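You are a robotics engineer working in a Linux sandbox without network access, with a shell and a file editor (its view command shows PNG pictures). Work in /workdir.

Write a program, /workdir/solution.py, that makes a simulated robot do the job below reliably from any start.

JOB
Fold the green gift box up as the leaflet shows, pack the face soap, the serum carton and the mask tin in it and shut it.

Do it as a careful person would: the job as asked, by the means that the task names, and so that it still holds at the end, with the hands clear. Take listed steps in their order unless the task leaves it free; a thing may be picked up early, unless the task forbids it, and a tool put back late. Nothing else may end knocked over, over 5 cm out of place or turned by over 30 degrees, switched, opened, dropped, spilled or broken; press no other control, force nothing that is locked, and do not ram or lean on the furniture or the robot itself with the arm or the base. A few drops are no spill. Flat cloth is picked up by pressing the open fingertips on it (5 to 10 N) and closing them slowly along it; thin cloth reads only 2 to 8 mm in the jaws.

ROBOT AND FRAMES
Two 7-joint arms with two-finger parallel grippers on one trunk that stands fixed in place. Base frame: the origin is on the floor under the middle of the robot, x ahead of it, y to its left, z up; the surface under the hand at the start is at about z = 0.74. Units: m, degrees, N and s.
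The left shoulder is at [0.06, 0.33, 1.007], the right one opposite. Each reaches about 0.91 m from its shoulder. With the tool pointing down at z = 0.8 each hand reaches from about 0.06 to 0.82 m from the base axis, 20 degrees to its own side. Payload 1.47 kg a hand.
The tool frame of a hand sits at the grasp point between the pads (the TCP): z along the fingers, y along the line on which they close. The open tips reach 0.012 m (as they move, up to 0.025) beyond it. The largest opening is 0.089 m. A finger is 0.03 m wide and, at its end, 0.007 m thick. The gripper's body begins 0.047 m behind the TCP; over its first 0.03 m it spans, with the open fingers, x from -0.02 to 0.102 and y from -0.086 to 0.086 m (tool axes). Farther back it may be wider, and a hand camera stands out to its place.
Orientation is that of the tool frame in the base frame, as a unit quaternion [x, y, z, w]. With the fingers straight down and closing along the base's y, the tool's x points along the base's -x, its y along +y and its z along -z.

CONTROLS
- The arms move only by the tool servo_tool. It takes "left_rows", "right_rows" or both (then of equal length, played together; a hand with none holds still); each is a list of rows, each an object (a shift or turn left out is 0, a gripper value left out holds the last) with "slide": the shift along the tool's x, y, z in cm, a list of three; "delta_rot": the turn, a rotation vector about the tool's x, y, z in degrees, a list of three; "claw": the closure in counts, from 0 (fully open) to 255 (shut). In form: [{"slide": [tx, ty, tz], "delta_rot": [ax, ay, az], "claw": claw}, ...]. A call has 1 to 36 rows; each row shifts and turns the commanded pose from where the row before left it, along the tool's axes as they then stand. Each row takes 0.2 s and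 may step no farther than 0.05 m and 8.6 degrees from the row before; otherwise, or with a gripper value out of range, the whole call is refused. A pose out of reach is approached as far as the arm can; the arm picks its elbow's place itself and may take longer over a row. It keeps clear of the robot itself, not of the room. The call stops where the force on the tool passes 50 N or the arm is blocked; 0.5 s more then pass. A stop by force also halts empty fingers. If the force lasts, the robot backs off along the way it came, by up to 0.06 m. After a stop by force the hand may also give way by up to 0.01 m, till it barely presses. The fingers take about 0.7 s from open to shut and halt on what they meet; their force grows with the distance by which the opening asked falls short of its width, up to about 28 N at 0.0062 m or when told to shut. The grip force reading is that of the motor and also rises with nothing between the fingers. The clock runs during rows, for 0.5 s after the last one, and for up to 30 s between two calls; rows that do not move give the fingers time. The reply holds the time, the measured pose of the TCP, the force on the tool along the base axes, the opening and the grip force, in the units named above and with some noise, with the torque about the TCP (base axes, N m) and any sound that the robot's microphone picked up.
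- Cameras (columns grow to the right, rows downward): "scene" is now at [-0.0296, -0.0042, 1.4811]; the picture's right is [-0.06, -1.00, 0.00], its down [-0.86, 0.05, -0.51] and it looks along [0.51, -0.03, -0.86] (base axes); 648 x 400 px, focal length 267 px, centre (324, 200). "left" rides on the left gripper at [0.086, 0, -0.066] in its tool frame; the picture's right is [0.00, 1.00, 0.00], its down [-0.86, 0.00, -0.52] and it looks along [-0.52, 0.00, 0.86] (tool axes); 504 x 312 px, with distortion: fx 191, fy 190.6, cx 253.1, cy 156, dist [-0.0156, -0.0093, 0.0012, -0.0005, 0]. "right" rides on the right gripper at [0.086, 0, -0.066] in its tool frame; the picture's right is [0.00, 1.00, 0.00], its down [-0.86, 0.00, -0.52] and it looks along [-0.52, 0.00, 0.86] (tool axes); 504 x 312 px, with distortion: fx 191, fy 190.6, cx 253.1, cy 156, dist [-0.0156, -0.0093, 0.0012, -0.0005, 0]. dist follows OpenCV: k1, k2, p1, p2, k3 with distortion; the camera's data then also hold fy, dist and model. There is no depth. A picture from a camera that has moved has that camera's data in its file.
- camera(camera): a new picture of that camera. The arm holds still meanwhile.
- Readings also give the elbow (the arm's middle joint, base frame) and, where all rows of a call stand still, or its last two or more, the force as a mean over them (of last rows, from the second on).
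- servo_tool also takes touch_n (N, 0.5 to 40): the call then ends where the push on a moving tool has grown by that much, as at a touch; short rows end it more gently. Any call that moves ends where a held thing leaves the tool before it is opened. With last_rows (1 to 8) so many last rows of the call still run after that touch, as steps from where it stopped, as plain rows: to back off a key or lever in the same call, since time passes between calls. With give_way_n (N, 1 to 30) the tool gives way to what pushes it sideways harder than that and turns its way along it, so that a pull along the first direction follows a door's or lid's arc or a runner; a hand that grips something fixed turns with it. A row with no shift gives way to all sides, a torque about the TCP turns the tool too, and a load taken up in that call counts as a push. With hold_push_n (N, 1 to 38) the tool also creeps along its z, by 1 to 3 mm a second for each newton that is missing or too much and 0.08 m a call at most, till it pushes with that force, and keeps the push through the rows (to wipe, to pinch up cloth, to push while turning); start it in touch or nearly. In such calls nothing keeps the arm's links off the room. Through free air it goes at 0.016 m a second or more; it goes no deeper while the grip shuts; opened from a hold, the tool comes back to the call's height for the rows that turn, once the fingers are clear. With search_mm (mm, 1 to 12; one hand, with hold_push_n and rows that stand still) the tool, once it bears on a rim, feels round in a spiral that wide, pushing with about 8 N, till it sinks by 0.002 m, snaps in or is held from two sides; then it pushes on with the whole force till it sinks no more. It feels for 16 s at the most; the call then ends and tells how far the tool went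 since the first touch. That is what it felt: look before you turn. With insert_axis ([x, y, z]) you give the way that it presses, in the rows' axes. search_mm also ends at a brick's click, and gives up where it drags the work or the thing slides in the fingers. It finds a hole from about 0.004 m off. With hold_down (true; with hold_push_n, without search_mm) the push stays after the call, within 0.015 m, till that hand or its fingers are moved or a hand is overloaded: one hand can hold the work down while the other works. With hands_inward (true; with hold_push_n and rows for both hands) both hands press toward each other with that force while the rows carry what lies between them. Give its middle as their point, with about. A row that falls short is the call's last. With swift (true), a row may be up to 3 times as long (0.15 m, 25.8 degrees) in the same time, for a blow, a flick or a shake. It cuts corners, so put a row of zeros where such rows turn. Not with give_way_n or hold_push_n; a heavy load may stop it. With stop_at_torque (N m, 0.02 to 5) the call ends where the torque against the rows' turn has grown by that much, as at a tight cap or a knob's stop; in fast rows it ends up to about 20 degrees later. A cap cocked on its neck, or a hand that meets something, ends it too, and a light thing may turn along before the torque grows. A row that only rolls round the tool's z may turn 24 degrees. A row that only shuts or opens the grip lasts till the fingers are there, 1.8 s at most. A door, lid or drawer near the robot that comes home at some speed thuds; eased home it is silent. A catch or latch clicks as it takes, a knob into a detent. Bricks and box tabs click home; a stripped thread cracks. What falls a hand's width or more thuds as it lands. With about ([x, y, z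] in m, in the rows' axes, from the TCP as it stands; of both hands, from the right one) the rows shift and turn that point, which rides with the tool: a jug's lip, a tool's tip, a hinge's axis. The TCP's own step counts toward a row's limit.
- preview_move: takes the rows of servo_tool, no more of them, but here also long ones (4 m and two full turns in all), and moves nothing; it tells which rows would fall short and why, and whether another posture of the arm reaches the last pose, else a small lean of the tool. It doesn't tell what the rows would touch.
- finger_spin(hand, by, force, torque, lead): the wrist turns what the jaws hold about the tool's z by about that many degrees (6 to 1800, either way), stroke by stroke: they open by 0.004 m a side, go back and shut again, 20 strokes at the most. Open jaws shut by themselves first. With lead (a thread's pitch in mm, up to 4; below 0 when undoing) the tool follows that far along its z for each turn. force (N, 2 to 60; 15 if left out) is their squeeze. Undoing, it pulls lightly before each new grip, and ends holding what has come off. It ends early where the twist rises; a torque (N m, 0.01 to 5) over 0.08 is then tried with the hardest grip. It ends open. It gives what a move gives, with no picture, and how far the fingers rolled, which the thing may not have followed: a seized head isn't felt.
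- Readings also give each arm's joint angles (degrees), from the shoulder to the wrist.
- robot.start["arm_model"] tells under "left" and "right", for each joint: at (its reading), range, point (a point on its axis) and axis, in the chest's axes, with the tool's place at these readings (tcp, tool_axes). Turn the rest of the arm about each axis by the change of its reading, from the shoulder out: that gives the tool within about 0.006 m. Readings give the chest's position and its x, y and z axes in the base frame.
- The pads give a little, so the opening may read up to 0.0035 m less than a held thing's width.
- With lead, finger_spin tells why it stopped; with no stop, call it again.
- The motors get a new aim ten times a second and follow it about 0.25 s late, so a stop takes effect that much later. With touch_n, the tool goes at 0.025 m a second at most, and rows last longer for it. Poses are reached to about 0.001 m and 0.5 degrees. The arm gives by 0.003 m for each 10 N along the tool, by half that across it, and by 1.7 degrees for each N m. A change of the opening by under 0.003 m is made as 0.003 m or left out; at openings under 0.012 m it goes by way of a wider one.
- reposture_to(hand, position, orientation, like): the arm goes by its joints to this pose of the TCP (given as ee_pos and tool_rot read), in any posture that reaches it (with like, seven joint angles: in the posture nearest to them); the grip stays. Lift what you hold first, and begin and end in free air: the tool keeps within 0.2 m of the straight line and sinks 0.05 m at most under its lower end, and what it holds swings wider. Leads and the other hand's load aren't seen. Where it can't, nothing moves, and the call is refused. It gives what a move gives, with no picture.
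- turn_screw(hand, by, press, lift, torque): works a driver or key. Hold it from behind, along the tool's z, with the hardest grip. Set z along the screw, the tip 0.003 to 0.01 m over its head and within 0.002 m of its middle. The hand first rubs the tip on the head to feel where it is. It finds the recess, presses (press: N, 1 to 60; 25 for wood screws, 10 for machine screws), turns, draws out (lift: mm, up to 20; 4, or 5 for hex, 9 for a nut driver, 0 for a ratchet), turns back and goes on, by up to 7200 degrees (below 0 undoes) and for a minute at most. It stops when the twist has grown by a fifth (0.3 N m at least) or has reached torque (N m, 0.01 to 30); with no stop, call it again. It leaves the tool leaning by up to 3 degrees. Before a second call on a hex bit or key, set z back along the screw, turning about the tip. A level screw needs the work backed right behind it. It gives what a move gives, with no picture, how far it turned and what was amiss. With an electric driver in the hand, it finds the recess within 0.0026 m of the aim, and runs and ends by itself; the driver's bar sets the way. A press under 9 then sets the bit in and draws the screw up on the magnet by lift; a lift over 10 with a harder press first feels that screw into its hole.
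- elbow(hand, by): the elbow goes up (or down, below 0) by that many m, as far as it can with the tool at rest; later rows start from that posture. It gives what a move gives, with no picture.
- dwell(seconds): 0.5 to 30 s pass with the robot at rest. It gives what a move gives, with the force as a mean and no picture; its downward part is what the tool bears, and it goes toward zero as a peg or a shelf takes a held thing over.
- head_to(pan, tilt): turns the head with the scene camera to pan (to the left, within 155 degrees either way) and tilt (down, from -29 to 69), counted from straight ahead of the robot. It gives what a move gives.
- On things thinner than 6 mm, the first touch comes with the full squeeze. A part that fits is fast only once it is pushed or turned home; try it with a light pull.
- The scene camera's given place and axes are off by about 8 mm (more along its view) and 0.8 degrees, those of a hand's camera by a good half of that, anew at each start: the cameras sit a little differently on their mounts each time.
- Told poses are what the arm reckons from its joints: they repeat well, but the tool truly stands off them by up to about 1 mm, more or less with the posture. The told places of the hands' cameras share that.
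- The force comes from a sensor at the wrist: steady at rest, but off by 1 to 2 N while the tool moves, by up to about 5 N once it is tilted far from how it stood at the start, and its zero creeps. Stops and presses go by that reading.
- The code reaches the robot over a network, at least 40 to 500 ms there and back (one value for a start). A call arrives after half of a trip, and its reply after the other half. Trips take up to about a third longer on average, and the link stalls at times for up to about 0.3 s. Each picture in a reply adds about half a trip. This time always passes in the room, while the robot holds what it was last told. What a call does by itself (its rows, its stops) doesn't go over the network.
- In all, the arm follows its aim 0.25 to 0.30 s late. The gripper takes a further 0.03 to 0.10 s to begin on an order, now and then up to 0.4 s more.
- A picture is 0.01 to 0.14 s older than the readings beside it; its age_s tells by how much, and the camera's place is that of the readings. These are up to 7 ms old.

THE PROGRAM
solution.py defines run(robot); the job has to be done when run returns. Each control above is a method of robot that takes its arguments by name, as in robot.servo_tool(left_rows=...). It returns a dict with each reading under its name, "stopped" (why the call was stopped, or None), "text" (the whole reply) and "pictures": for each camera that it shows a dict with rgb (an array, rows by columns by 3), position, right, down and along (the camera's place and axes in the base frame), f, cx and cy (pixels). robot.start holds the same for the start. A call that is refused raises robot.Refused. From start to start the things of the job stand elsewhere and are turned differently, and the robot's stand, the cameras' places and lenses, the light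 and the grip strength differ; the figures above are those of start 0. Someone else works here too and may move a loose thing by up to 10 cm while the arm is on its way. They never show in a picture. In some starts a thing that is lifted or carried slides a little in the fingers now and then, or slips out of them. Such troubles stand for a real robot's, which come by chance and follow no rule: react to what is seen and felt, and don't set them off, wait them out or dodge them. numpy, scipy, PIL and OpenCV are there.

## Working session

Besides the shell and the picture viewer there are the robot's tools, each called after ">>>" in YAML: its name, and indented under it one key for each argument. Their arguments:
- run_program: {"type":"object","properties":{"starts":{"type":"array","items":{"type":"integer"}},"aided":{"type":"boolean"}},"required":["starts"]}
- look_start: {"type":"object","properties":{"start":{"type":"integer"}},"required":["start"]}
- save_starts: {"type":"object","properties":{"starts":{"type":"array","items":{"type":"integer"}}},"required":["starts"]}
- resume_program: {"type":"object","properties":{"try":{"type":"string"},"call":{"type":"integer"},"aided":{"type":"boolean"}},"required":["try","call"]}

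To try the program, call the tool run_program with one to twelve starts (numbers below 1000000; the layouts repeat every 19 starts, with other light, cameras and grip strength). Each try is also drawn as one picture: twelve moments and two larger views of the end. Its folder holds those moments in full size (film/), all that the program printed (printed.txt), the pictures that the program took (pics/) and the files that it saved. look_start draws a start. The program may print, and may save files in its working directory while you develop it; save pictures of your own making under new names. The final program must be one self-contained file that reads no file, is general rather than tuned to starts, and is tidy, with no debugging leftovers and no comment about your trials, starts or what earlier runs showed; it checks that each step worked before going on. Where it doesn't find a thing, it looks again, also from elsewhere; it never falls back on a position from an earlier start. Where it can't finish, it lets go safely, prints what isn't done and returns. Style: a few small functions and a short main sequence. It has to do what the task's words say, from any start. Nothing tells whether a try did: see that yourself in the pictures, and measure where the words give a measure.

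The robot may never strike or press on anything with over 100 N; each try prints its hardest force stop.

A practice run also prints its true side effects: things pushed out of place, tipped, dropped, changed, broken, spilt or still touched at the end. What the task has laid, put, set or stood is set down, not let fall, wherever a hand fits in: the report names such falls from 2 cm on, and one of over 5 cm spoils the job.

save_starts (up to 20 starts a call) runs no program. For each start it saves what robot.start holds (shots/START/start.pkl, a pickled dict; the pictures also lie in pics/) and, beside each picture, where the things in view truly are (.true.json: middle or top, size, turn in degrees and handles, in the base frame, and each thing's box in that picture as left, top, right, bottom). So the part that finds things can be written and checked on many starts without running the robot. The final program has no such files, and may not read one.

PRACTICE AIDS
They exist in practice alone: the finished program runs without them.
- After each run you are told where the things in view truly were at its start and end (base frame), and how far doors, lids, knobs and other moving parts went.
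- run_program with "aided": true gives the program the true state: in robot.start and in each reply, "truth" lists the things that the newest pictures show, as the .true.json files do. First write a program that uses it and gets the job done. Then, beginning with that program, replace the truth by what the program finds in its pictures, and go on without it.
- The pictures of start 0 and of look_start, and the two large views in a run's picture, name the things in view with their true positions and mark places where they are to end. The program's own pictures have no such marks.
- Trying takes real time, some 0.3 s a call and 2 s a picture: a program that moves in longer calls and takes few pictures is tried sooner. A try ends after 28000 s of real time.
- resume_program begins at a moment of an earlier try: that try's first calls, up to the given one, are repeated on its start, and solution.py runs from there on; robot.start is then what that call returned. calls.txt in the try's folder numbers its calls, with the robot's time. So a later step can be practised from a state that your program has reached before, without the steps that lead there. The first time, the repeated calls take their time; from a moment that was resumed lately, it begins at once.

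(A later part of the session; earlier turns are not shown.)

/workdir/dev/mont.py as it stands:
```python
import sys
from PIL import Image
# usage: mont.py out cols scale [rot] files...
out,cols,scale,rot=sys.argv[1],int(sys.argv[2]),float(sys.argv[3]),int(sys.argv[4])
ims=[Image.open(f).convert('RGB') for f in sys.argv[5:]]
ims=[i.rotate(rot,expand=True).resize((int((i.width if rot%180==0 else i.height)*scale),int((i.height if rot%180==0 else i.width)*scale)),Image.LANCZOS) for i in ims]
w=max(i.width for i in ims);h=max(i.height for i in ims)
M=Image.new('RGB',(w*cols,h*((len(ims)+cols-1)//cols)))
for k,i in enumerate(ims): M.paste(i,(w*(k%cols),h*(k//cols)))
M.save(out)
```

```bash
cd /workdir; ls runs/003_start0; cat runs/003_start0/log.txt | cut -c1-220; ls runs/003_start0/pics | grep png | tr '\n' ' '
```

```text
calls.txt
film
film.png
log.txt
pics
printed.txt
solution.py
1 left p [329.6 349.8 999.6] err [-0.4 -0.2 -0.4] 0.3 F [-0.8, 0.1, -0.3] w 0.0887 t 2.1
2 right p [580.1 -20.6 789.9] err [ 0.1 -0.6 -0.1] 0.2 F [0.3, 0.1, 0.0] w 0.0887 t 4.8
3 right p [580.  -20.4 775.1] err [ 0.  -0.4  0.1] 0.1 F [0.1, 0.0, 0.1] w 0.0887 t 6.4
STOP stopped in row 15 (right hand): the force on the tool changed by as much as was asked; the commanded pose now lies on the row's line, as far along as the tool got
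4 right p [580.4 -20.7 752.3] err [ 0.4 -0.7 12.3] 0.0 F [0.2, -0.1, 0.5] w 0.0887 t 10.1
    ["stopped in row 15 (right hand): the force on the tool changed by as much as was asked; the commanded pose now lies on the row's line, as far along as the tool got"]
time: 10.1
left_ee_pos: [0.3304, 0.3495, 0.9999]
left_tool_rot: [-0.001, 1.0, 0.0, 0.0]
left_ft_force: [0.0, 0.0, 0.0]
left_ft_torque: [0.0, 0.01, 0.0]
left_width: 0.0887
left_grasp_force: 0.1
left_joint angles: [63.4, -66.1, -43.2, 143.1, -38.9, 94.4, -140.8]
left_elbow: [-0.0212, 0.5721, 1.1611]
right_ee_pos: [0.5804, -0.0207, 0.7523]
right_tool_rot: [0.0, 1.0, 0.0, 0.0]
right_ft_force: [0.2, -0.1, 0.5]
right_ft_torque: [0.0, 0.02, 0.0]
right_width: 0.0887
right_grasp_force: 0.4
right_joint angles: [169.8, -59.6, -124.8, 90.2, -54.6, 60.4, -119.3]
right_elbow: [0.3311, -0.335, 1.129]
right joints allow a turn about the tool's z of: [290.0, -60.0]
chest position: [0.0, 0.0, 1.007]
chest axes: [[1.0, 0.0, 0.0], [0.0, 1.0, 0.0], [0.0, 0.0, 1.0]]
head pan, tilt: [-3.3, 59.6]
stopped in row 15 (right hand): the force on the tool changed by as much as was asked; the commanded pose now lies on the row's line, as far along as the tool got
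5 right p [580.4 -20.6 752.3] err [0.  0.1 0. ] 0.1 F [0.1, 0.1, 0.1] w 0.0887 t 11.4
6 right p [580.  -19.5 790.2] err [0.  0.5 0.2] 0.1 F [0.1, 0.2, 0.0] w 0.0444 t 12.9
7 right p [579.6 -19.3 775.3] err [-0.4  0.7  0.3] 0.1 F [0.0, 0.0, -0.1] w 0.0444 t 14.5
STOP stopped in row 8 (right hand): the force on the tool changed by as much as was asked; the commanded pose now lies on the row's line, as far along as the tool got
8 right p [579.5 -19.5 763.6] err [-0.5  0.5 23.6] 0.1 F [-0.1, 0.2, 0.2] w 0.0444 t 16.8
    ["stopped in row 8 (right hand): the force on the tool changed by as much as was asked; the commanded pose now lies on the row's line, as far along as the tool got"]
9 right p [579.5 -19.4 763.6] err [0.  0.1 0. ] 0.0 F [-0.1, 0.1, 0.3] w 0.0444 t 18.2
10 right p [580.3 -20.6 790.4] err [ 0.3 -0.6  0.4] 0.3 F [0.1, 0.1, 0.0] w 0.0196 t 19.6
11 right p [580.1 -20.4 775.3] err [ 0.1 -0.4  0.3] 0.3 F [0.1, 0.0, 0.0] w 0.0196 t 21.2
STOP stopped in row 8 (right hand): the force on the tool changed by as much as was asked; the commanded pose now lies on the row's line, as far along as the tool got
12 right p [580.6 -19.9 765.4] err [ 0.6  0.1 25.4] 0.3 F [0.2, 0.1, 0.7] w 0.0196 t 23.4
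    ["stopped in row 8 (right hand): the force on the tool changed by as much as was asked; the commanded pose now lies on the row's line, as far along as the tool got"]
13 right p [580.6 -19.9 765.4] err [0. 0. 0.] 0.0 F [0.2, 0.1, 0.2] w 0.0196 t 24.7
14 right p [579.7 -20.6 789.5] err [-0.3 -0.6 -0.5] 0.2 F [0.1, 0.3, 0.0] w 0.0071 t 26.2
15 right p [579.6 -20.3 775.4] err [-0.4 -0.3  0.4] 0.2 F [0.1, 0.1, 0.0] w 0.0071 t 27.8
STOP stopped in row 8 (right hand): the force on the tool changed by as much as was asked; the commanded pose now lies on the row's line, as far along as the tool got
16 right p [579.4 -20.3 765. ] err [-0.6 -0.3 25. ] 0.2 F [0.3, 0.3, 0.6] w 0.0071 t 30.0
    ["stopped in row 8 (right hand): the force on the tool changed by as much as was asked; the commanded pose now lies on the row's line, as far along as the tool got"]
17 right p [579.3 -20.3 765. ] err [-0.1  0.   0. ] 0.0 F [0.1, 0.3, 0.3] w 0.0071 t 31.4
18 right p [580.2 -20.1 789.7] err [ 0.2 -0.1 -0.3] 0.2 F [0.3, 0.1, -0.2] w 0.0 t 32.3
19 right p [580.  -20.4 775.2] err [ 0.  -0.4  0.2] 0.2 F [0.2, 0.3, 0.1] w 0.0 t 33.9
STOP stopped in row 8 (right hand): the force on the tool changed by as much as was asked; the commanded pose now lies on the row's line, as far along as the tool got
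20 right p [580.4 -20.  764.5] err [ 0.4  0.  24.5] 0.1 F [-0.1, 0.1, 0.4] w 0.0 t 36.1
    ["stopped in row 8 (right hand): the force on the tool changed by as much as was asked; the commanded pose now lies on the row's line, as far along as the tool got"]
21 right p [580.4 -19.8 764.5] err [0.  0.2 0. ] 0.1 F [0.0, 0.1, 0.2] w 0.0 t 37.5
22 right p [450.  -19.8 950.2] err [0.  0.2 0.2] 0.2 F [0.0, 0.2, 0.2] w 0.0 t 39.5
23 left p [425.  270.  959.9] err [-25.  100.  -20.1] 57.9 F [0.2, 0.3, 0.0] w 0.0887 t 42.4
25 right p [450.5 -19.9 949.5] err [ 0.5  0.1 -0.5] 7.7 F [0.2, 0.1, -0.1] w 0.0 t 46.0
27 right p [450.2 -19.8 949.6] err [ 0.2  0.2 -0.4] 7.7 F [0.1, 0.3, 0.0] w 0.0887 t 48.6
29 right p [450.  -19.7 950. ] err [0.  0.3 0. ] 7.9 F [0.0, 0.4, -0.2] w 0.0887 t 52.1
31 right p [ 370.4 -241.6  999.8] err [-29.6   8.4  -0.2] 7.8 F [0.1, 0.1, -0.3] w 0.0887 t 54.5
STOP stopped in row 15 (left hand): the force on the tool passed its limit at 70 N (the readings are from after the stop); the commanded pose is now the measured one
32 left p [379.  256.3 780.2] err [-21.  256.3 -69.8] 47.0 F [-0.2, 0.9, 3.9] w 0.0887 t 58.3
    ['stops so far: 1, the hardest at 70 N', 'stopped in row 15 (left hand): the force on the tool passed its limit at 70 N (the readings are from after the stop); the commanded pose is now the measured one']
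33 left p [400.5  -1.1 845.5] err [ 0.5 -1.1 -4.5] 1.0 F [-0.1, 0.0, 0.0] w 0.0887 t 60.6
    ['stops so far: 1, the hardest at 70 N']
35 left p [400.8 197.8 848.4] err [ 0.8 -2.2 -1.6] 1.1 F [-0.1, 0.1, -0.5] w 0.0887 t 63.5
    ['stops so far: 1, the hardest at 70 N']
36 left p [400.  199.2 848.3] err [ 0.  -0.8 -1.7] 1.1 F [-0.2, -0.3, -0.3] w 0.0887 t 65.3
    ['stops so far: 1, the hardest at 70 N']
38 left p [399.7 419.2 852.5] err [-0.3 -0.8  2.5] 1.1 F [-0.1, -0.1, -0.5] w 0.0887 t 68.3
    ['stops so far: 1, the hardest at 70 N']
39 left p [399.7 418.8 851.4] err [-0.3 -1.2  1.4] 1.0 F [0.0, -0.2, 0.0] w 0.0887 t 70.1
    ['stops so far: 1, the hardest at 70 N']
41 left p [300.  418.7 852.9] err [ 0.  -1.3  2.9] 1.0 F [-0.3, -0.3, -0.1] w 0.0887 t 72.6
    ['stops so far: 1, the hardest at 70 N']
42 left p [300.  418.7 852.9] err [ 0.  -1.3  2.9] 1.0 F [-0.3, -0.2, -0.2] w 0.0887 t 73.5
    ['stops so far: 1, the hardest at 70 N']
44 left p [300.3 218.6 848.7] err [ 0.3 -1.4 -1.3] 1.3 F [0.3, 0.4, 0.0] w 0.0887 t 75.6
    ['stops so far: 1, the hardest at 70 N']
45 left p [300.4 219.  848.7] err [ 0.4 -1.  -1.3] 1.0 F [-0.2, -0.1, -0.4] w 0.0887 t 76.5
    ['stops so far: 1, the hardest at 70 N']
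47 left p [301.2  28.7 845.6] err [ 1.2 -1.3 -4.4] 1.1 F [0.1, -0.2, 0.0] w 0.0887 t 78.7
    ['stops so far: 1, the hardest at 70 N']
48 left p [301.3  29.2 845.3] err [ 1.3 -0.8 -4.7] 1.0 F [-0.2, -0.3, -0.2] w 0.0887 t 79.6
    ['stops so far: 1, the hardest at 70 N']
000_left.png 000_right.png 000_scene.png 031_left.png 033_left.png 036_left.png 038_left.png 044_left.png 047_left.png 051_left.png 055_left.png 058_left.png 062_left.png 
```

```bash
cd /workdir; P=runs/003_start0/pics; python3 dev/mont.py tmp/a.png 2 1.5 180 $P/031_left.png $P/033_left.png $P/036_left.png $P/038_left.png
cat > dev/ortho.py <<'EOF'
import numpy as np, json, cv2
from PIL import Image
def load(path):
    c=json.load(open(path.replace('.png','.json'))); c['rgb']=np.array(Image.open(path).convert('RGB')); return c
def project(c,P):
    d=np.asarray(P,float)-np.array(c['position'])
    z=d@np.array(c['along']); x=d@np.array(c['right'])/z; y=d@np.array(c['down'])/z
    if 'dist' in c:
        k1,k2,p1,p2,k3=c['dist']; r=x*x+y*y; g=1+k1*r+k2*r*r+k3*r**3
        x,y=x*g+2*p1*x*y+p2*(r+2*x*x), y*g+p1*(r+2*y*y)+2*p2*x*y
        x=np.where((r>4)|(z<0),-99,x)
    return np.stack([c['f']*x+c['cx'],c.get('fy',c['f'])*y+c['cy']],-1)
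def ortho(c,cen,yaw,ur,vr,res=0.0005,z=0.743):
    # rows: u decreasing, cols: v decreasing
    u=np.arange(ur[1],ur[0],-res); v=np.arange(vr[1],vr[0],-res)
    U,V=np.meshgrid(u,v,indexing='ij'); a=np.radians(yaw)
    P=np.stack([cen[0]+U*np.cos(a)-V*np.sin(a),cen[1]+U*np.sin(a)+V*np.cos(a),z+0*U],-1)
    px=project(c,P).astype(np.float32)
    return cv2.remap(c['rgb'],px[...,0],px[...,1],cv2.INTER_CUBIC)
EOF
python3 - <<'EOF'
import sys; sys.path.insert(0,'dev')
from ortho import *
P='runs/003_start0/pics/'
def grid(im,ur,vr,res):
    im=im.copy()
    for u in np.arange(-0.2,0.21,0.01):
        r=int(round((ur[1]-u)/res))
        if 0<=r<im.shape[0]:
            for v in np.arange(-0.3,0.41,0.01):
                c=int(round((vr[1]-v)/res))
                if 0<=c<im.shape[1]:
                    big=abs(round(u*100))%5==0 and abs(round(v*100))%5==0
                    cv2.circle(im,(c,r),2 if big else 1,(255,0,0) if big else (0,0,0),-1)
                    if big: cv2.putText(im,f'{u*1000:.0f},{v*1000:.0f}',(c+3,r-3),0,0.35,(255,255,255),1)
    return im
res=0.0003;ur=(-0.16,0.0);vr=(-0.21,0.36)
parts=[]
for f,(a,b) in (('055_left.png',(0.16,0.36)),('058_left.png',(-0.05,0.16)),('062_left.png',(-0.21,-0.05))):
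    parts.append(grid(ortho(load(P+f),(0.407,0.172),-1.0,ur,(a,b),res),ur,(a,b),res))
Image.fromarray(np.hstack(parts)).save('tmp/b.png')
EOF
```

```text
(no output)
```

View /workdir/tmp/a.png

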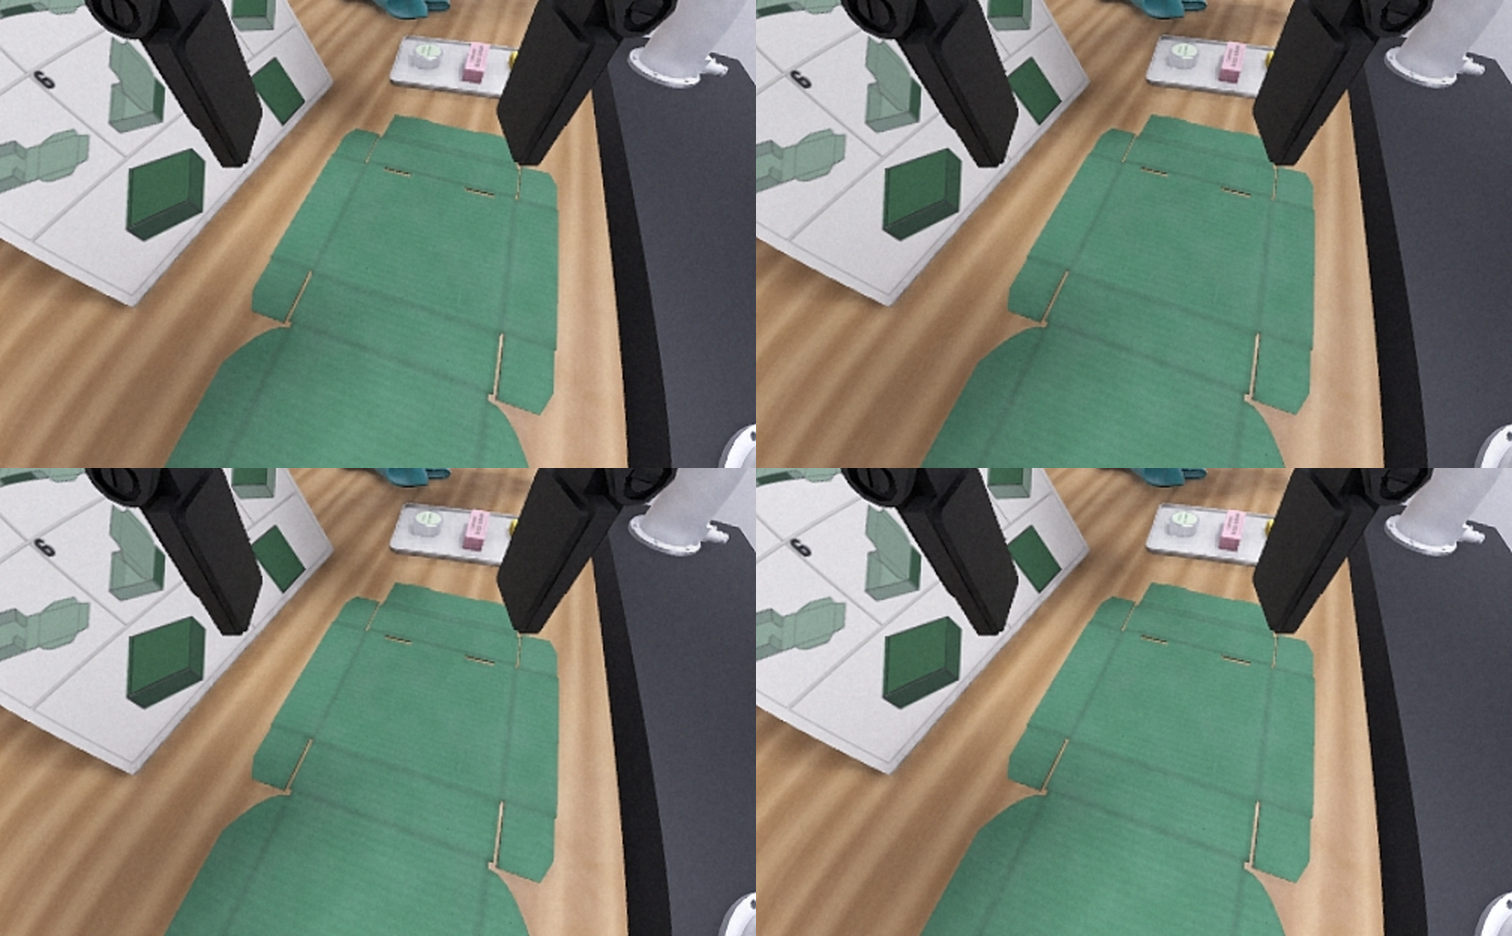

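View /workdir/tmp/b.png

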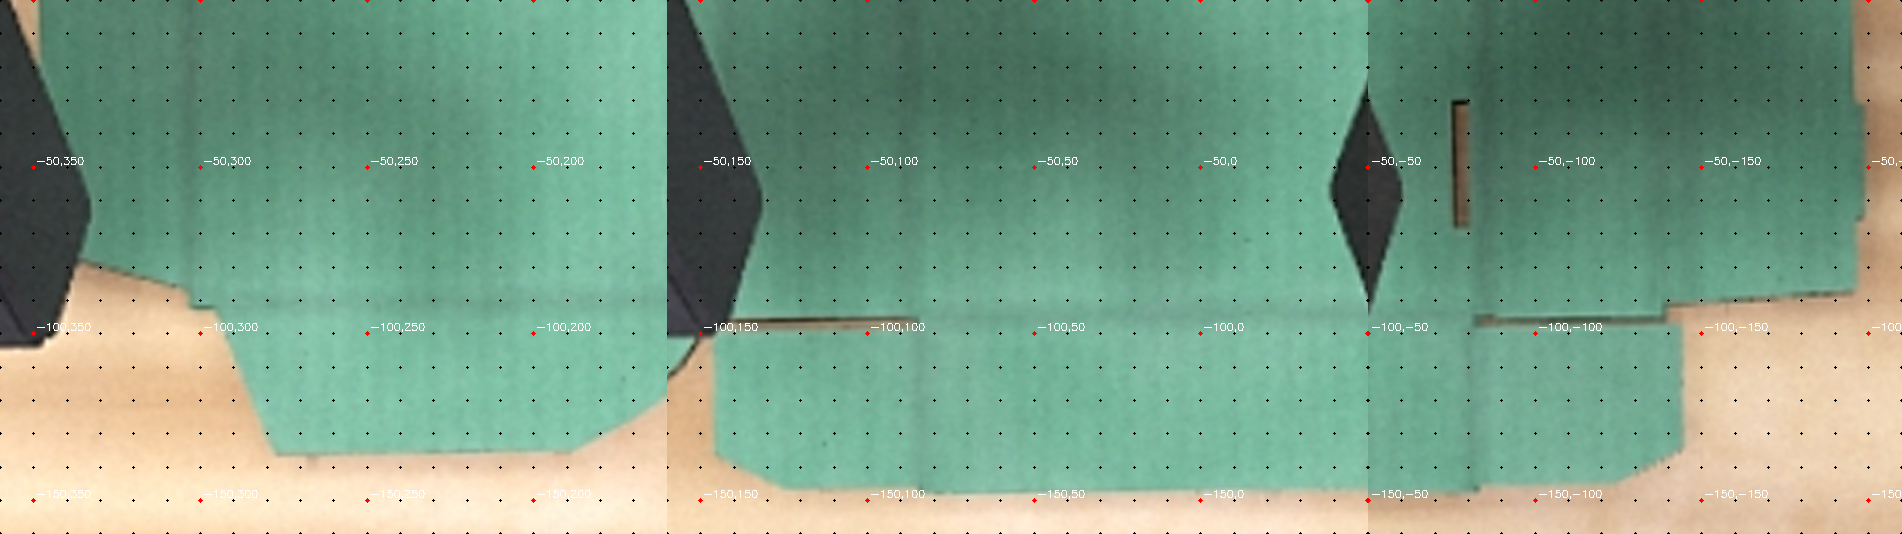

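```bash
cd /workdir/dev; cat > kin.py <<'EOF'
import numpy as np, pickle
from scipy.spatial.transform import Rotation as Rot
ST=pickle.load(open('/workdir/shots/0/start.pkl','rb'))
AM=ST['arm_model']; CH=np.array([0,0,1.007])
def rodr(a,t):
    K=np.array([[0,-a[2],a[1]],[a[2],0,-a[0]],[-a[1],a[0],0]]); return np.eye(3)+np.sin(t)*K+(1-np.cos(t))*K@K
def fk(h,q):
    m=AM[h]; R=np.eye(3); t=CH.copy(); P=[];A=[]
    for i in range(7):
        a=np.array(m['axis'][i]);a/=np.linalg.norm(a); p=np.array(m['point'][i])
        P.append(R@p+t);A.append(R@a)
        Q=rodr(a,np.radians(q[i]-m['at'][i])); t=t+R@(p-Q@p); R=R@Q
    return R@np.array(m['tcp'])+t, R@np.array(m['tool_axes']).T, np.array(P), np.array(A)
def ik(h,p,R,q0,it=60,null=None):
    q=np.array(q0,float); rg=np.array(AM[h]['range'])
    for _ in range(it):
        pp,RR,P,A=fk(h,q)
        e=np.r_[p-pp,0.2*Rot.from_matrix(R@RR.T).as_rotvec()]
        if np.linalg.norm(e)<2e-4: break
        J=np.vstack([np.cross(A,pp-P).T,0.2*A.T])
        dq=J.T@np.linalg.solve(J@J.T+1e-4*np.eye(6),e)
        dq*=min(1,0.3/np.abs(dq).max())
        q=np.clip(q+np.degrees(dq),rg[:,0]+1,rg[:,1]-1)
    return q,np.linalg.norm(e)
if __name__=='__main__':
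    print(fk('right',[169.8,-59.6,-124.8,90.2,-54.6,60.4,-119.3])[:2])
    for h in AM:
        p,R,P,A=fk(h,[0]*7); print(h,np.round(p,3),np.round(R,2)); print(np.round(P,3),np.round(A,2))
EOF
python3 kin.py
cat > lib0.py <<'EOF'
import numpy as np, json
from scipy.spatial.transform import Rotation as Rot
from PIL import Image

DOWN = np.array([[-1.,0,0],[0,1,0],[0,0,-1]])
def rot(axis, deg):
    a = np.array(axis, float); return Rot.from_rotvec(a/np.linalg.norm(a)*np.radians(deg)).as_matrix()
X,Y,Z = np.eye(3)
LOG=open('log.txt','w')
def log(*a):
    print(*a,file=LOG); LOG.flush()
def angle(A,B): return np.degrees(Rot.from_matrix(A.T@B).magnitude())
KEYS=('time','left_','right_','chest','head','left joints','right joints','stops so far')
def tiplen(w): return np.interp(w,[0,0.0071,0.0196,0.0444,0.067,0.0887],[0.0245,0.025,0.0254,0.0236,0.0193,0.0123])
class Bot:
    def __init__(s, robot):
        s.r = robot; s.last = robot.start; s.n = 0
        s.cmd = {h: s.pose(h) for h in ('left','right')}
        s.T = {}; s.note(robot.start)
        s.c=np.zeros(3); s.B=np.eye(3); s.verbose=True
    def note(s,r):
        for t in r.get('truth',[]) or []: s.T[t['name'].replace('green gift box ','')]=t
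    def frame(s,x,y,yaw):
        s.c=np.array([x,y,0.74]); s.B=rot(Z,yaw)
    def W(s,tip,R,w=0.0):
        """tip in mm in the box frame (z from the table), R in the box frame -> TCP pose"""
        Q=s.B@R
        return s.c+s.B@np.array(tip,float)/1000-Q[:,2]*tiplen(w), Q
    def tip(s,h):
        p,R=s.pose(h); return s.B.T@(p+R[:,2]*tiplen(s.last[h+'_width'])-s.c)*1000
    def pose(s, h):
        return np.array(s.last[h+'_ee_pos']), Rot.from_quat(s.last[h+'_tool_rot']).as_matrix()
    def rows(s, h, way, step=0.04, ang=8.0, claw=None):
        p, R = s.cmd[h]; rows = []
        for w in way:
            q, Q = np.array(w[0], float), w[1]
            if len(w)>2: claw=w[2]
            rv = Rot.from_matrix(R.T@Q).as_rotvec()
            n = max(1, int(np.ceil(max(np.linalg.norm(q-p)/step, np.degrees(np.linalg.norm(rv))/ang)-1e-6)))
            d = (q-p)/n
            for i in range(n):
                row = {'slide': list(map(float, R.T@d*100)), 'delta_rot': list(map(float, np.degrees(rv)/n))}
                if claw is not None: row['claw'] = int(claw)
                rows.append(row)
                R = R@Rot.from_rotvec(rv/n).as_matrix()
            p = q
        s.cmd[h] = (p, R)
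        return rows
    def after(s,hands,goals):
        s.n+=1
        extra=[l for l in s.last['text'].split('\n') if not l.startswith(KEYS)]
        for h in hands:
            p,R=s.pose(h); e=(p-s.cmd[h][0])*1000; a=angle(R,s.cmd[h][1])
            F=s.B.T@np.array(s.last[h+'_ft_force'])
            if s.verbose: log(s.n,h[0].upper(),'tip',np.round(s.tip(h),1),'err',np.round(s.B.T@e,1),round(a,1),'F',np.round(F,1),'w',round(s.last[h+'_width']*1000,1),'t',s.last['time'], 'q',[int(v) for v in s.last[h+'_joint angles']] if s.verbose==2 else '')
            if s.last['stopped'] or np.linalg.norm(e)>2+0.35*np.linalg.norm(F) or a>1.5+0.2*np.linalg.norm(F) or any('commanded pose' in l for l in extra):
                s.cmd[h]=(p,R)
        if extra: log('   ',' | '.join(extra)[:260])
    def go(s, h, way, step=0.04, ang=8.0, claw=None, **kw):
        return s.both({h:way},step,ang,claw,**kw)
    def both(s, ways, step=0.04, ang=8.0, claw=None, **kw):
        st=dict(s.cmd)
        rows={h:s.rows(h,w,step,ang,claw) for h,w in ways.items()}
        n=max(map(len,rows.values()))
        for h in rows: rows[h]+=[{'slide':[0,0,0]}]*(n-len(rows[h]))
        s.cmd.update(st)
        for i in range(0,n,36):
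            for h in rows:
                p,R=s.cmd[h]
                for r in rows[h][i:i+36]:
                    p=p+R@np.array(r['slide'])/100; R=R@Rot.from_rotvec(r.get('delta_rot',[0,0,0]),degrees=True).as_matrix()
                s.cmd[h]=(p,R)
            want=dict(s.cmd)
            s.last=s.r.servo_tool(**{h+'_rows':rows[h][i:i+36] for h in rows},**kw)
            s.after(list(rows),want)
            if s.last['stopped'] or any(s.cmd[h] is not want[h] for h in rows): break
        return s.last
    def stay(s,h,n=2,claw=None,**kw):
        return s.go(h,[s.cmd[h]]*n,claw=claw,**kw)
    def repos(s,h,pose,like=None):
        kw={'like':list(like)} if like is not None else {}
        s.last=s.r.reposture_to(hand=h,position=list(map(float,pose[0])),orientation=list(map(float,Rot.from_matrix(pose[1]).as_quat())),**kw)
        s.cmd[h]=(np.array(pose[0]),pose[1]); s.after([h],None)
    def cam(s, c, show=None):
        r = s.r.camera(camera=c); s.n+=1; s.note(r)
        tr={t['name'].replace('green gift box ',''):t for t in r.get('truth',[]) or []}
        if tr:
            g=tr.get('green gift box')
            log(s.n,'CAM',c,(g['centre'],g['yaw'],g['tilt']) if g else '', {''.join(w[0] for w in k.split()) if ' ' in k else k:t['now'] for k,t in tr.items() if 'now' in t and abs(t['now'])>0.5})
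        return r['pictures'][c]
EOF
cat > e3.py <<'EOF'
def run(robot):
    b = Bot(robot); b.frame(0.4041,0.169,-0.5); W=b.W; b.verbose=2
    b.go('right', [((0.42,-0.05,0.98),DOWN)],claw=255)
    b.go('left', [((0.42,0.25,1.0),DOWN),((0.40,0.07,0.985),rot(X,-85)@DOWN)])
    b.cam('left')
    b.go('right', [((0.42,-0.05,0.98),rot(Z,-90)@DOWN)])
    b.cam('left')
    b.stay('right',5,claw=128)
    b.cam('left')
    b.stay('right',5,claw=0)
    b.cam('left')
    b.go('right', [((0.42,-0.05,0.98),rot(Z,-180)@DOWN)],claw=255)
    b.cam('left')
    b.go('left', [((0.30,0.22,1.05),rot(X,-85)@DOWN)])
    b.cam('left')
    b.go('right', [((0.42,-0.05,0.98),rot(Z,-90)@DOWN)])
    b.cam('left')
    b.go('right', [((0.42,-0.05,0.98),rot(Z,0)@DOWN)])
    b.cam('left')
EOF
cat lib0.py e3.py > ../solution.py
cat > /workdir/dev/last.sh <<'EOF'
ls -d /workdir/runs/* | sort | tail -${1:-1}
EOF
chmod +x /workdir/dev/last.sh
```

```text
(array([ 0.5807226 , -0.0209831 ,  0.75254688]), array([[-1.00000044e+00,  8.63851852e-04,  7.48735759e-04],
       [ 8.63606282e-04,  9.99999751e-01, -5.01890418e-04],
       [-7.49099189e-04, -5.02153273e-04, -1.00000044e+00]]))
left [-0.041  0.33   1.889] [[-1. -0. -0.]
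 [ 0. -1.  0.]
 [-0.  0.  1.]]
[[ 0.06   0.33   1.007]
 [ 0.06   0.33   1.007]
 [ 0.06   0.33   1.3  ]
 [ 0.112  0.33   1.3  ]
 [ 0.035  0.33   1.642]
 [ 0.035  0.33   1.642]
 [-0.041  0.33   1.739]] [[ 0.  0. -1.]
 [ 0.  1.  0.]
 [ 0.  0. -1.]
 [ 0.  1.  0.]
 [ 0.  0. -1.]
 [ 0.  1.  0.]
 [ 0. -0. -1.]]
right [-0.041 -0.33   1.889] [[-1. -0.  0.]
 [ 0. -1.  0.]
 [ 0.  0.  1.]]
[[ 0.06  -0.33   1.007]
 [ 0.06  -0.33   1.007]
 [ 0.06  -0.33   1.3  ]
 [ 0.112 -0.33   1.3  ]
 [ 0.035 -0.33   1.643]
 [ 0.035 -0.33   1.643]
 [-0.041 -0.33   1.74 ]] [[ 0.  0.  1.]
 [-0.  1.  0.]
 [-0. -0.  1.]
 [-0.  1. -0.]
 [ 0.  0.  1.]
 [ 0.  1. -0.]
 [ 0.  0.  1.]]
```

>>> run_program:
  starts: [0]
  aided: true

```text
start 0: the program ran to its end; ended at 27 s after 17 calls; force stops 0; side effects: none; picture: runs/004_start0/film.png
truly, at the start (base frame, m): green gift box middle [0.404, 0.169, 0.741], turned 0.0 degrees; face soap middle [0.313, -0.203, 0.754], turned -78.0 degrees; green gift box inside top [0.404, 0.171, 0.743], turned 0.0 degrees; serum carton middle [0.398, -0.194, 0.755], turned -89.0 degrees; mask tin middle [0.482, -0.184, 0.754], turned -84.0 degrees; gift box leaflet middle [0.73, 0.128, 0.873], turned -95.0 degrees; green gift box right side middle [0.526, 0.168, 0.741], turned to 0.0 degrees (shut 90.0, open 0.0); green gift box right back ear middle [0.527, 0.28, 0.741], turned to 0.0 degrees (shut 90.0, open 0.0); green gift box right front ear middle [0.525, 0.056, 0.741], turned to -0.0 degrees (shut 90.0, open 0.0); green gift box back wall middle [0.405, 0.281, 0.741], turned to -0.0 degrees (shut 90.0, open 0.0); white goods tray middle [0.398, -0.194, 0.745], turned -84.0 degrees; green gift box right lid wing middle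 [0.518, 0.391, 0.741], turned to 0.0 degrees (shut 90.0, open 0.0); green gift box front wall middle [0.403, 0.057, 0.741], turned to -0.0 degrees (shut 90.0, open 0.0); green gift box lid middle [0.406, 0.388, 0.741], turned to 0.0 degrees (shut 90.0, open 0.0); green gift box wall top middle [0.403, 0.028, 0.741], turned to -0.0 degrees (shut 90.0, open 0.0); towel middle [0.622, -0.438, 0.761], its own corners [[0.533, -0.406, 0.743], [0.656, -0.481, 0.743], [0.767, -0.458, 0.743], [0.54, -0.37, 0.743]], 26% lying open
truly, at the end (base frame, m): green gift box middle [0.404, 0.169, 0.741], turned 0.0 degrees; face soap middle [0.313, -0.203, 0.754], turned -78.0 degrees; green gift box inside top [0.404, 0.171, 0.743], turned 0.0 degrees; serum carton middle [0.398, -0.194, 0.755], turned -89.0 degrees; mask tin middle [0.482, -0.184, 0.754], turned -84.0 degrees; green gift box inner wall middle [0.403, -0.001, 0.741], turned to -0.0 degrees (shut 90.0, open 0.0); green gift box wall top middle [0.403, 0.028, 0.741], turned to -0.0 degrees (shut 90.0, open 0.0); green gift box front wall middle [0.403, 0.057, 0.741], turned to -0.0 degrees (shut 90.0, open 0.0); white goods tray middle [0.398, -0.194, 0.745], turned -84.0 degrees; green gift box right front ear middle [0.525, 0.056, 0.741], turned to -0.0 degrees (shut 90.0, open 0.0); green gift box left front ear middle [0.281, 0.057, 0.741], turned to -0.0 degrees (shut 90.0, open 0.0); green gift box left side middle [0.282, 0.17, 0.741], turned to 0.0 degrees (shut 90.0, open 0.0); green gift box left back ear middle [0.283, 0.282, 0.741], turned to 0.0 degrees (shut 90.0, open 0.0); green gift box back wall middle [0.405, 0.281, 0.741], turned to -0.0 degrees (shut 90.0, open 0.0); green gift box right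 side middle [0.526, 0.168, 0.741], turned to 0.0 degrees (shut 90.0, open 0.0); green gift box left lid wing middle [0.294, 0.392, 0.741], turned to 0.0 degrees (shut 90.0, open 0.0)
truly, parts that move: green gift box right side turns from 90 (shut) to 0 (open) degrees: 0 at the start, 0 to 0 on the way, 0 at the end; green gift box right back ear turns from 90 (shut) to 0 (open) degrees: 0 at the start, 0 to 0 on the way, 0 at the end; green gift box right front ear turns from 90 (shut) to 0 (open) degrees: -0 at the start, -0 to -0 on the way, -0 at the end; green gift box back wall turns from 90 (shut) to 0 (open) degrees: -0 at the start, -0 to -0 on the way, -0 at the end; green gift box right lid wing turns from 90 (shut) to 0 (open) degrees: 0 at the start, 0 to 0 on the way, 0 at the end; green gift box front wall turns from 90 (shut) to 0 (open) degrees: -0 at the start, -0 to -0 on the way, -0 at the end; green gift box lid turns from 90 (shut) to 0 (open) degrees: 0 at the start, 0 to 0 on the way, 0 at the end; green gift box wall top turns from 90 (shut) to 0 (open) degrees: -0 at the start, -0 to -0 on the way, -0 at the end
```

```bash
cd /workdir; D=$(dev/last.sh); cut -c1-250 $D/log.txt; python3 dev/mont.py tmp/a.png 3 1.25 90 $(ls $D/pics/*left.png | tail -n +2); python3 dev/mont.py tmp/a.png 4 1.45 90 $(ls $D/pics/*left.png | tail -n +2)
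```

```text
1 R tip [  18.  -219.9  216. ] err [ 0.3 -1.   0.5] 0.5 F [ 0.6 -0.4 -0.3] w 0.0 t 1.9 q [124, -20, -78, 117, -21, 69, -125]
2 L tip [  -3.4 -111.6  243.8] err [-0.2 -0.3 -0.1] 0.3 F [ 0.2 -0.4 -0.3] w 88.7 t 5.6 q [95, -98, -96, 153, -33, 22, -155]
3 CAM left ([0.404, 0.169, 0.741], 0.0, 0) {}
4 R tip [  17.5 -219.   215.3] err [-0.2 -0.1 -0.2] 0.2 F [0. 0. 0.] w 0.0 t 9.1 q [106, -7, -65, 117, -7, 65, -46]
5 CAM left ([0.404, 0.169, 0.741], 0.0, 0) {}
6 R tip [  17.6 -219.1  216.3] err [-0.1 -0.2 -0.2] 0.3 F [ 0.   0.  -0.2] w 44.9 t 11.5 q [106, -7, -65, 117, -7, 65, -46]
7 CAM left ([0.404, 0.169, 0.741], 0.0, 0) {}
8 R tip [  17.7 -219.1  227.5] err [-0.1 -0.2 -0.2] 0.3 F [ 0.2  0.  -0.1] w 88.7 t 13.9 q [106, -7, -65, 117, -7, 65, -46]
9 CAM left ([0.404, 0.169, 0.741], 0.0, 0) {}
10 R tip [  17.7 -218.7  215.2] err [-0.1  0.1 -0.3] 0.3 F [0.4 0.  0. ] w 0.0 t 17.3 q [96, -5, -56, 118, -4, 65, 42]
11 CAM left ([0.404, 0.169, 0.741], 0.0, 0) {}
12 L tip [-104.1   37.9  308.4] err [ 0.3  0.1 -0.5] 0.3 F [-0.3 -0.7 -1. ] w 88.7 t 19.3 q [49, -106, -82, 164, -14, 60, -155]
13 CAM left ([0.404, 0.169, 0.741], 0.0, 0) {}
14 R tip [  18.  -218.9  215.4] err [ 0.3  0.  -0.1] 0.2 F [0.1 0.2 0. ] w 0.0 t 22.7 q [106, -7, -66, 117, -7, 65, -46]
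15 CAM left ([0.404, 0.169, 0.741], 0.0, 0) {}
16 R tip [  17.3 -219.   215.2] err [-0.6 -0.1 -0.3] 0.2 F [ 0.2  0.2 -0.1] w 0.0 t 26.2 q [123, -19, -77, 117, -20, 68, -125]
17 CAM left ([0.404, 0.169, 0.741], 0.0, 0) {}
```

View /workdir/tmp/a.png

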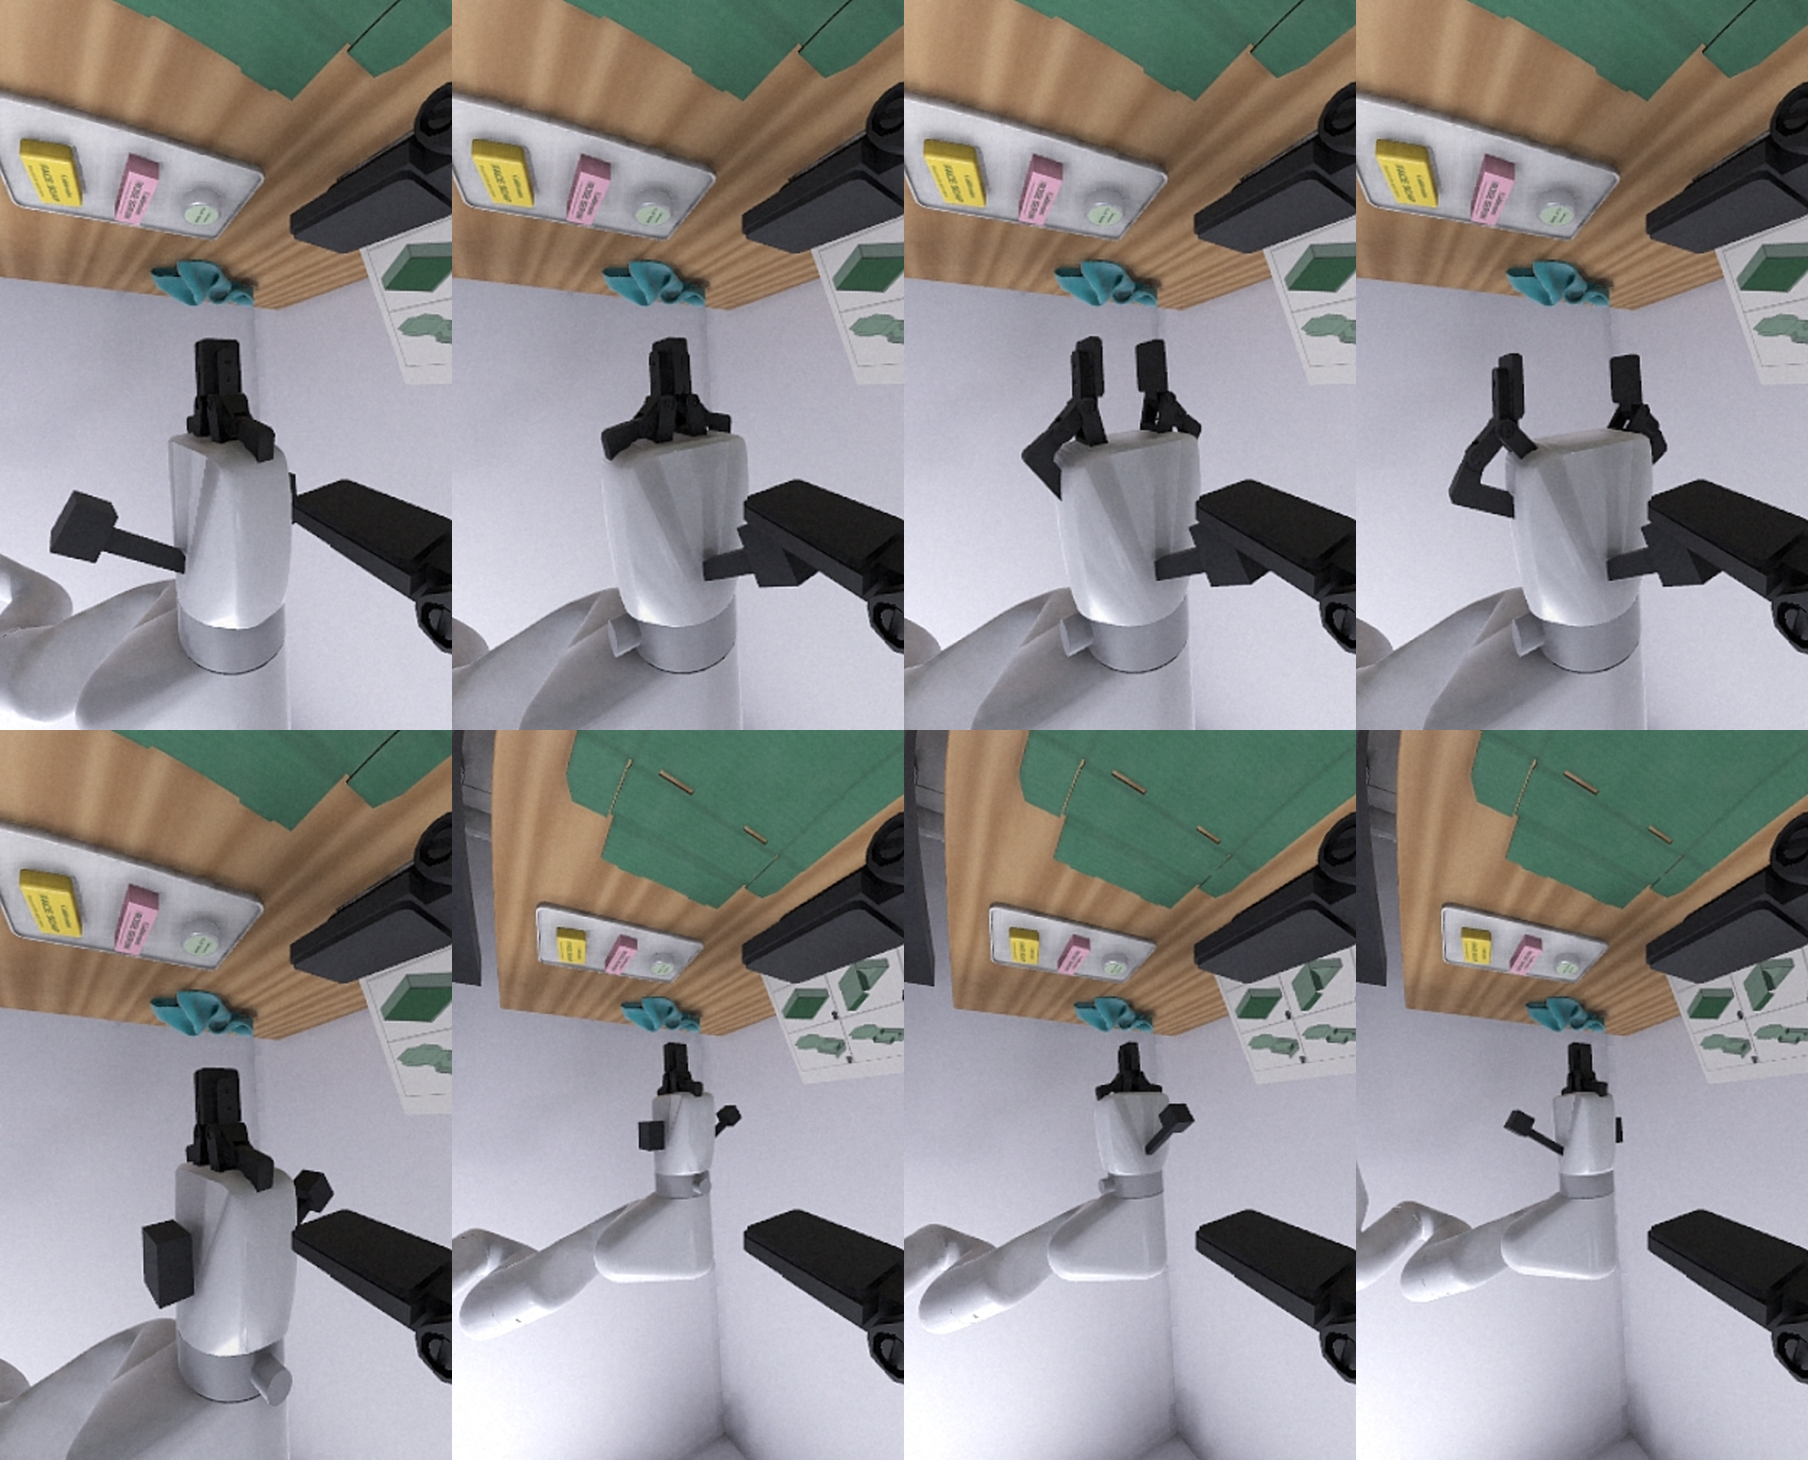

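```bash
cd /workdir/dev; cat > e4.py <<'EOF'
def run(robot):
    b = Bot(robot); b.frame(0.4041,0.169,-0.5); W=b.W; b.verbose=2
    RL=rot(Z,180)@DOWN; RR=rot(Z,-90)@DOWN
    b.go('left', [W((20,20,200),DOWN),W((20,20,200),rot(Z,90)@DOWN),W((30,0,150),RL),W((30,0,12),RL,0.0887)])
    b.go('left', [W((30,0,-5),RL,0.0887)],step=0.002,touch_n=4)
    b.stay('left',8,hold_push_n=15,hold_down=True)
    b.go('right', [W((-150,-250,150),DOWN),W((-165,0,100),RR),W((-165,0,8),RR)],claw=255)
    b.verbose=1
    b.go('right', [W((-165,0,-5),RR)],step=0.001,touch_n=3)
    z=b.tip('right')[2]+0.4
    b.go('right', [W((-165,0,z),RR)])
    b.go('right', [W((-145,0,z),RR)],step=0.001,touch_n=3)
    b.stay('right',3)
    u0=b.tip('right')[0]
    b.cam('scene')
    for a in (0,3,6,10,15,20,30,40,50):
        t=np.radians(a)
        b.go('right', [W((u0+0.8+51*(1-np.cos(t)),0,z+51*np.sin(t)),RR)]*3,step=0.002)
        b.cam('scene')
    b.go('right', [W((-165,0,40),RR)]*3,step=0.01)
    b.cam('scene')
    robot.dwell(seconds=10)
    b.cam('scene')
EOF
cat lib0.py e4.py > ../solution.py
```

```text
(no output)
```

>>> run_program:
  starts: [0]
  aided: true

```text
start 0: the program ran to its end; ended at 83 s after 32 calls; force stops 0; side effects: giftbox is still touched; picture: runs/005_start0/film.png
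truly, at the start (base frame, m): green gift box middle [0.404, 0.169, 0.741], turned 0.0 degrees; face soap middle [0.313, -0.203, 0.754], turned -78.0 degrees; green gift box inside top [0.404, 0.171, 0.743], turned 0.0 degrees; serum carton middle [0.398, -0.194, 0.755], turned -89.0 degrees; mask tin middle [0.482, -0.184, 0.754], turned -84.0 degrees; gift box leaflet middle [0.73, 0.128, 0.873], turned -95.0 degrees; green gift box right side middle [0.526, 0.168, 0.741], turned to 0.0 degrees (shut 90.0, open 0.0); green gift box right back ear middle [0.527, 0.28, 0.741], turned to 0.0 degrees (shut 90.0, open 0.0); green gift box right front ear middle [0.525, 0.056, 0.741], turned to -0.0 degrees (shut 90.0, open 0.0); green gift box back wall middle [0.405, 0.281, 0.741], turned to -0.0 degrees (shut 90.0, open 0.0); white goods tray middle [0.398, -0.194, 0.745], turned -84.0 degrees; green gift box right lid wing middle [0.518, 0.391, 0.741], turned to 0.0 degrees (shut 90.0, open 0.0); green gift box front wall middle [0.403, 0.057, 0.741], turned to -0.0 degrees (shut 90.0, open 0.0); green gift box lid middle [0.406, 0.388, 0.741], turned to 0.0 degrees (shut 90.0, open 0.0); green gift box wall top middle [0.403, 0.028, 0.741], turned to -0.0 degrees (shut 90.0, open 0.0); towel middle [0.622, -0.438, 0.761], its own corners [[0.533, -0.406, 0.743], [0.656, -0.481, 0.743], [0.767, -0.458, 0.743], [0.54, -0.37, 0.743]], 26% lying open
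truly, at the end (base frame, m): green gift box middle [0.406, 0.169, 0.741], turned 0.0 degrees; face soap middle [0.313, -0.203, 0.754], turned -78.0 degrees; green gift box inside top [0.406, 0.17, 0.743], turned 0.0 degrees; serum carton middle [0.398, -0.194, 0.755], turned -89.0 degrees; mask tin middle [0.482, -0.184, 0.754], turned -84.0 degrees; green gift box left side middle [0.284, 0.169, 0.742], turned to 0.0 degrees (shut 90.0, open 0.0); green gift box right side middle [0.528, 0.168, 0.742], turned to 0.0 degrees (shut 90.0, open 0.0); green gift box front wall middle [0.405, 0.056, 0.741], turned to 0.0 degrees (shut 90.0, open 0.0); green gift box back wall middle [0.406, 0.281, 0.741], turned to 0.0 degrees (shut 90.0, open 0.0); green gift box left back ear middle [0.284, 0.281, 0.742], turned to 0.0 degrees (shut 90.0, open 0.0); green gift box left front ear middle [0.283, 0.057, 0.742], turned to -0.0 degrees (shut 90.0, open 0.0); green gift box wall top middle [0.405, 0.027, 0.742], turned to -0.0 degrees (shut 90.0, open 0.0); green gift box right front ear middle [0.527, 0.055, 0.742], turned to -0.0 degrees (shut 90.0, open 0.0); green gift box right back ear middle [0.528, 0.28, 0.742], turned to 0.0 degrees (shut 90.0, open 0.0); green gift box inner wall middle [0.405, -0.001, 0.742], turned to -0.0 degrees (shut 90.0, open 0.0); green gift box lid middle [0.407, 0.388, 0.742], turned to -0.0 degrees (shut 90.0, open 0.0)
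truly, parts that move: green gift box right side turns from 90 (shut) to 0 (open) degrees: 0 at the start, 0 to 0 on the way, 0 at the end; green gift box right back ear turns from 90 (shut) to 0 (open) degrees: 0 at the start, 0 to 0 on the way, 0 at the end; green gift box right front ear turns from 90 (shut) to 0 (open) degrees: -0 at the start, -0 to -0 on the way, -0 at the end; green gift box back wall turns from 90 (shut) to 0 (open) degrees: -0 at the start, -0 to -0 on the way, 0 at the end; green gift box right lid wing turns from 90 (shut) to 0 (open) degrees: 0 at the start, 0 to 0 on the way, 0 at the end; green gift box front wall turns from 90 (shut) to 0 (open) degrees: -0 at the start, -0 to -0 on the way, 0 at the end; green gift box lid turns from 90 (shut) to 0 (open) degrees: 0 at the start, 0 to 0 on the way, -0 at the end; green gift box wall top turns from 90 (shut) to 0 (open) degrees: -0 at the start, -0 to -0 on the way, -0 at the end
```

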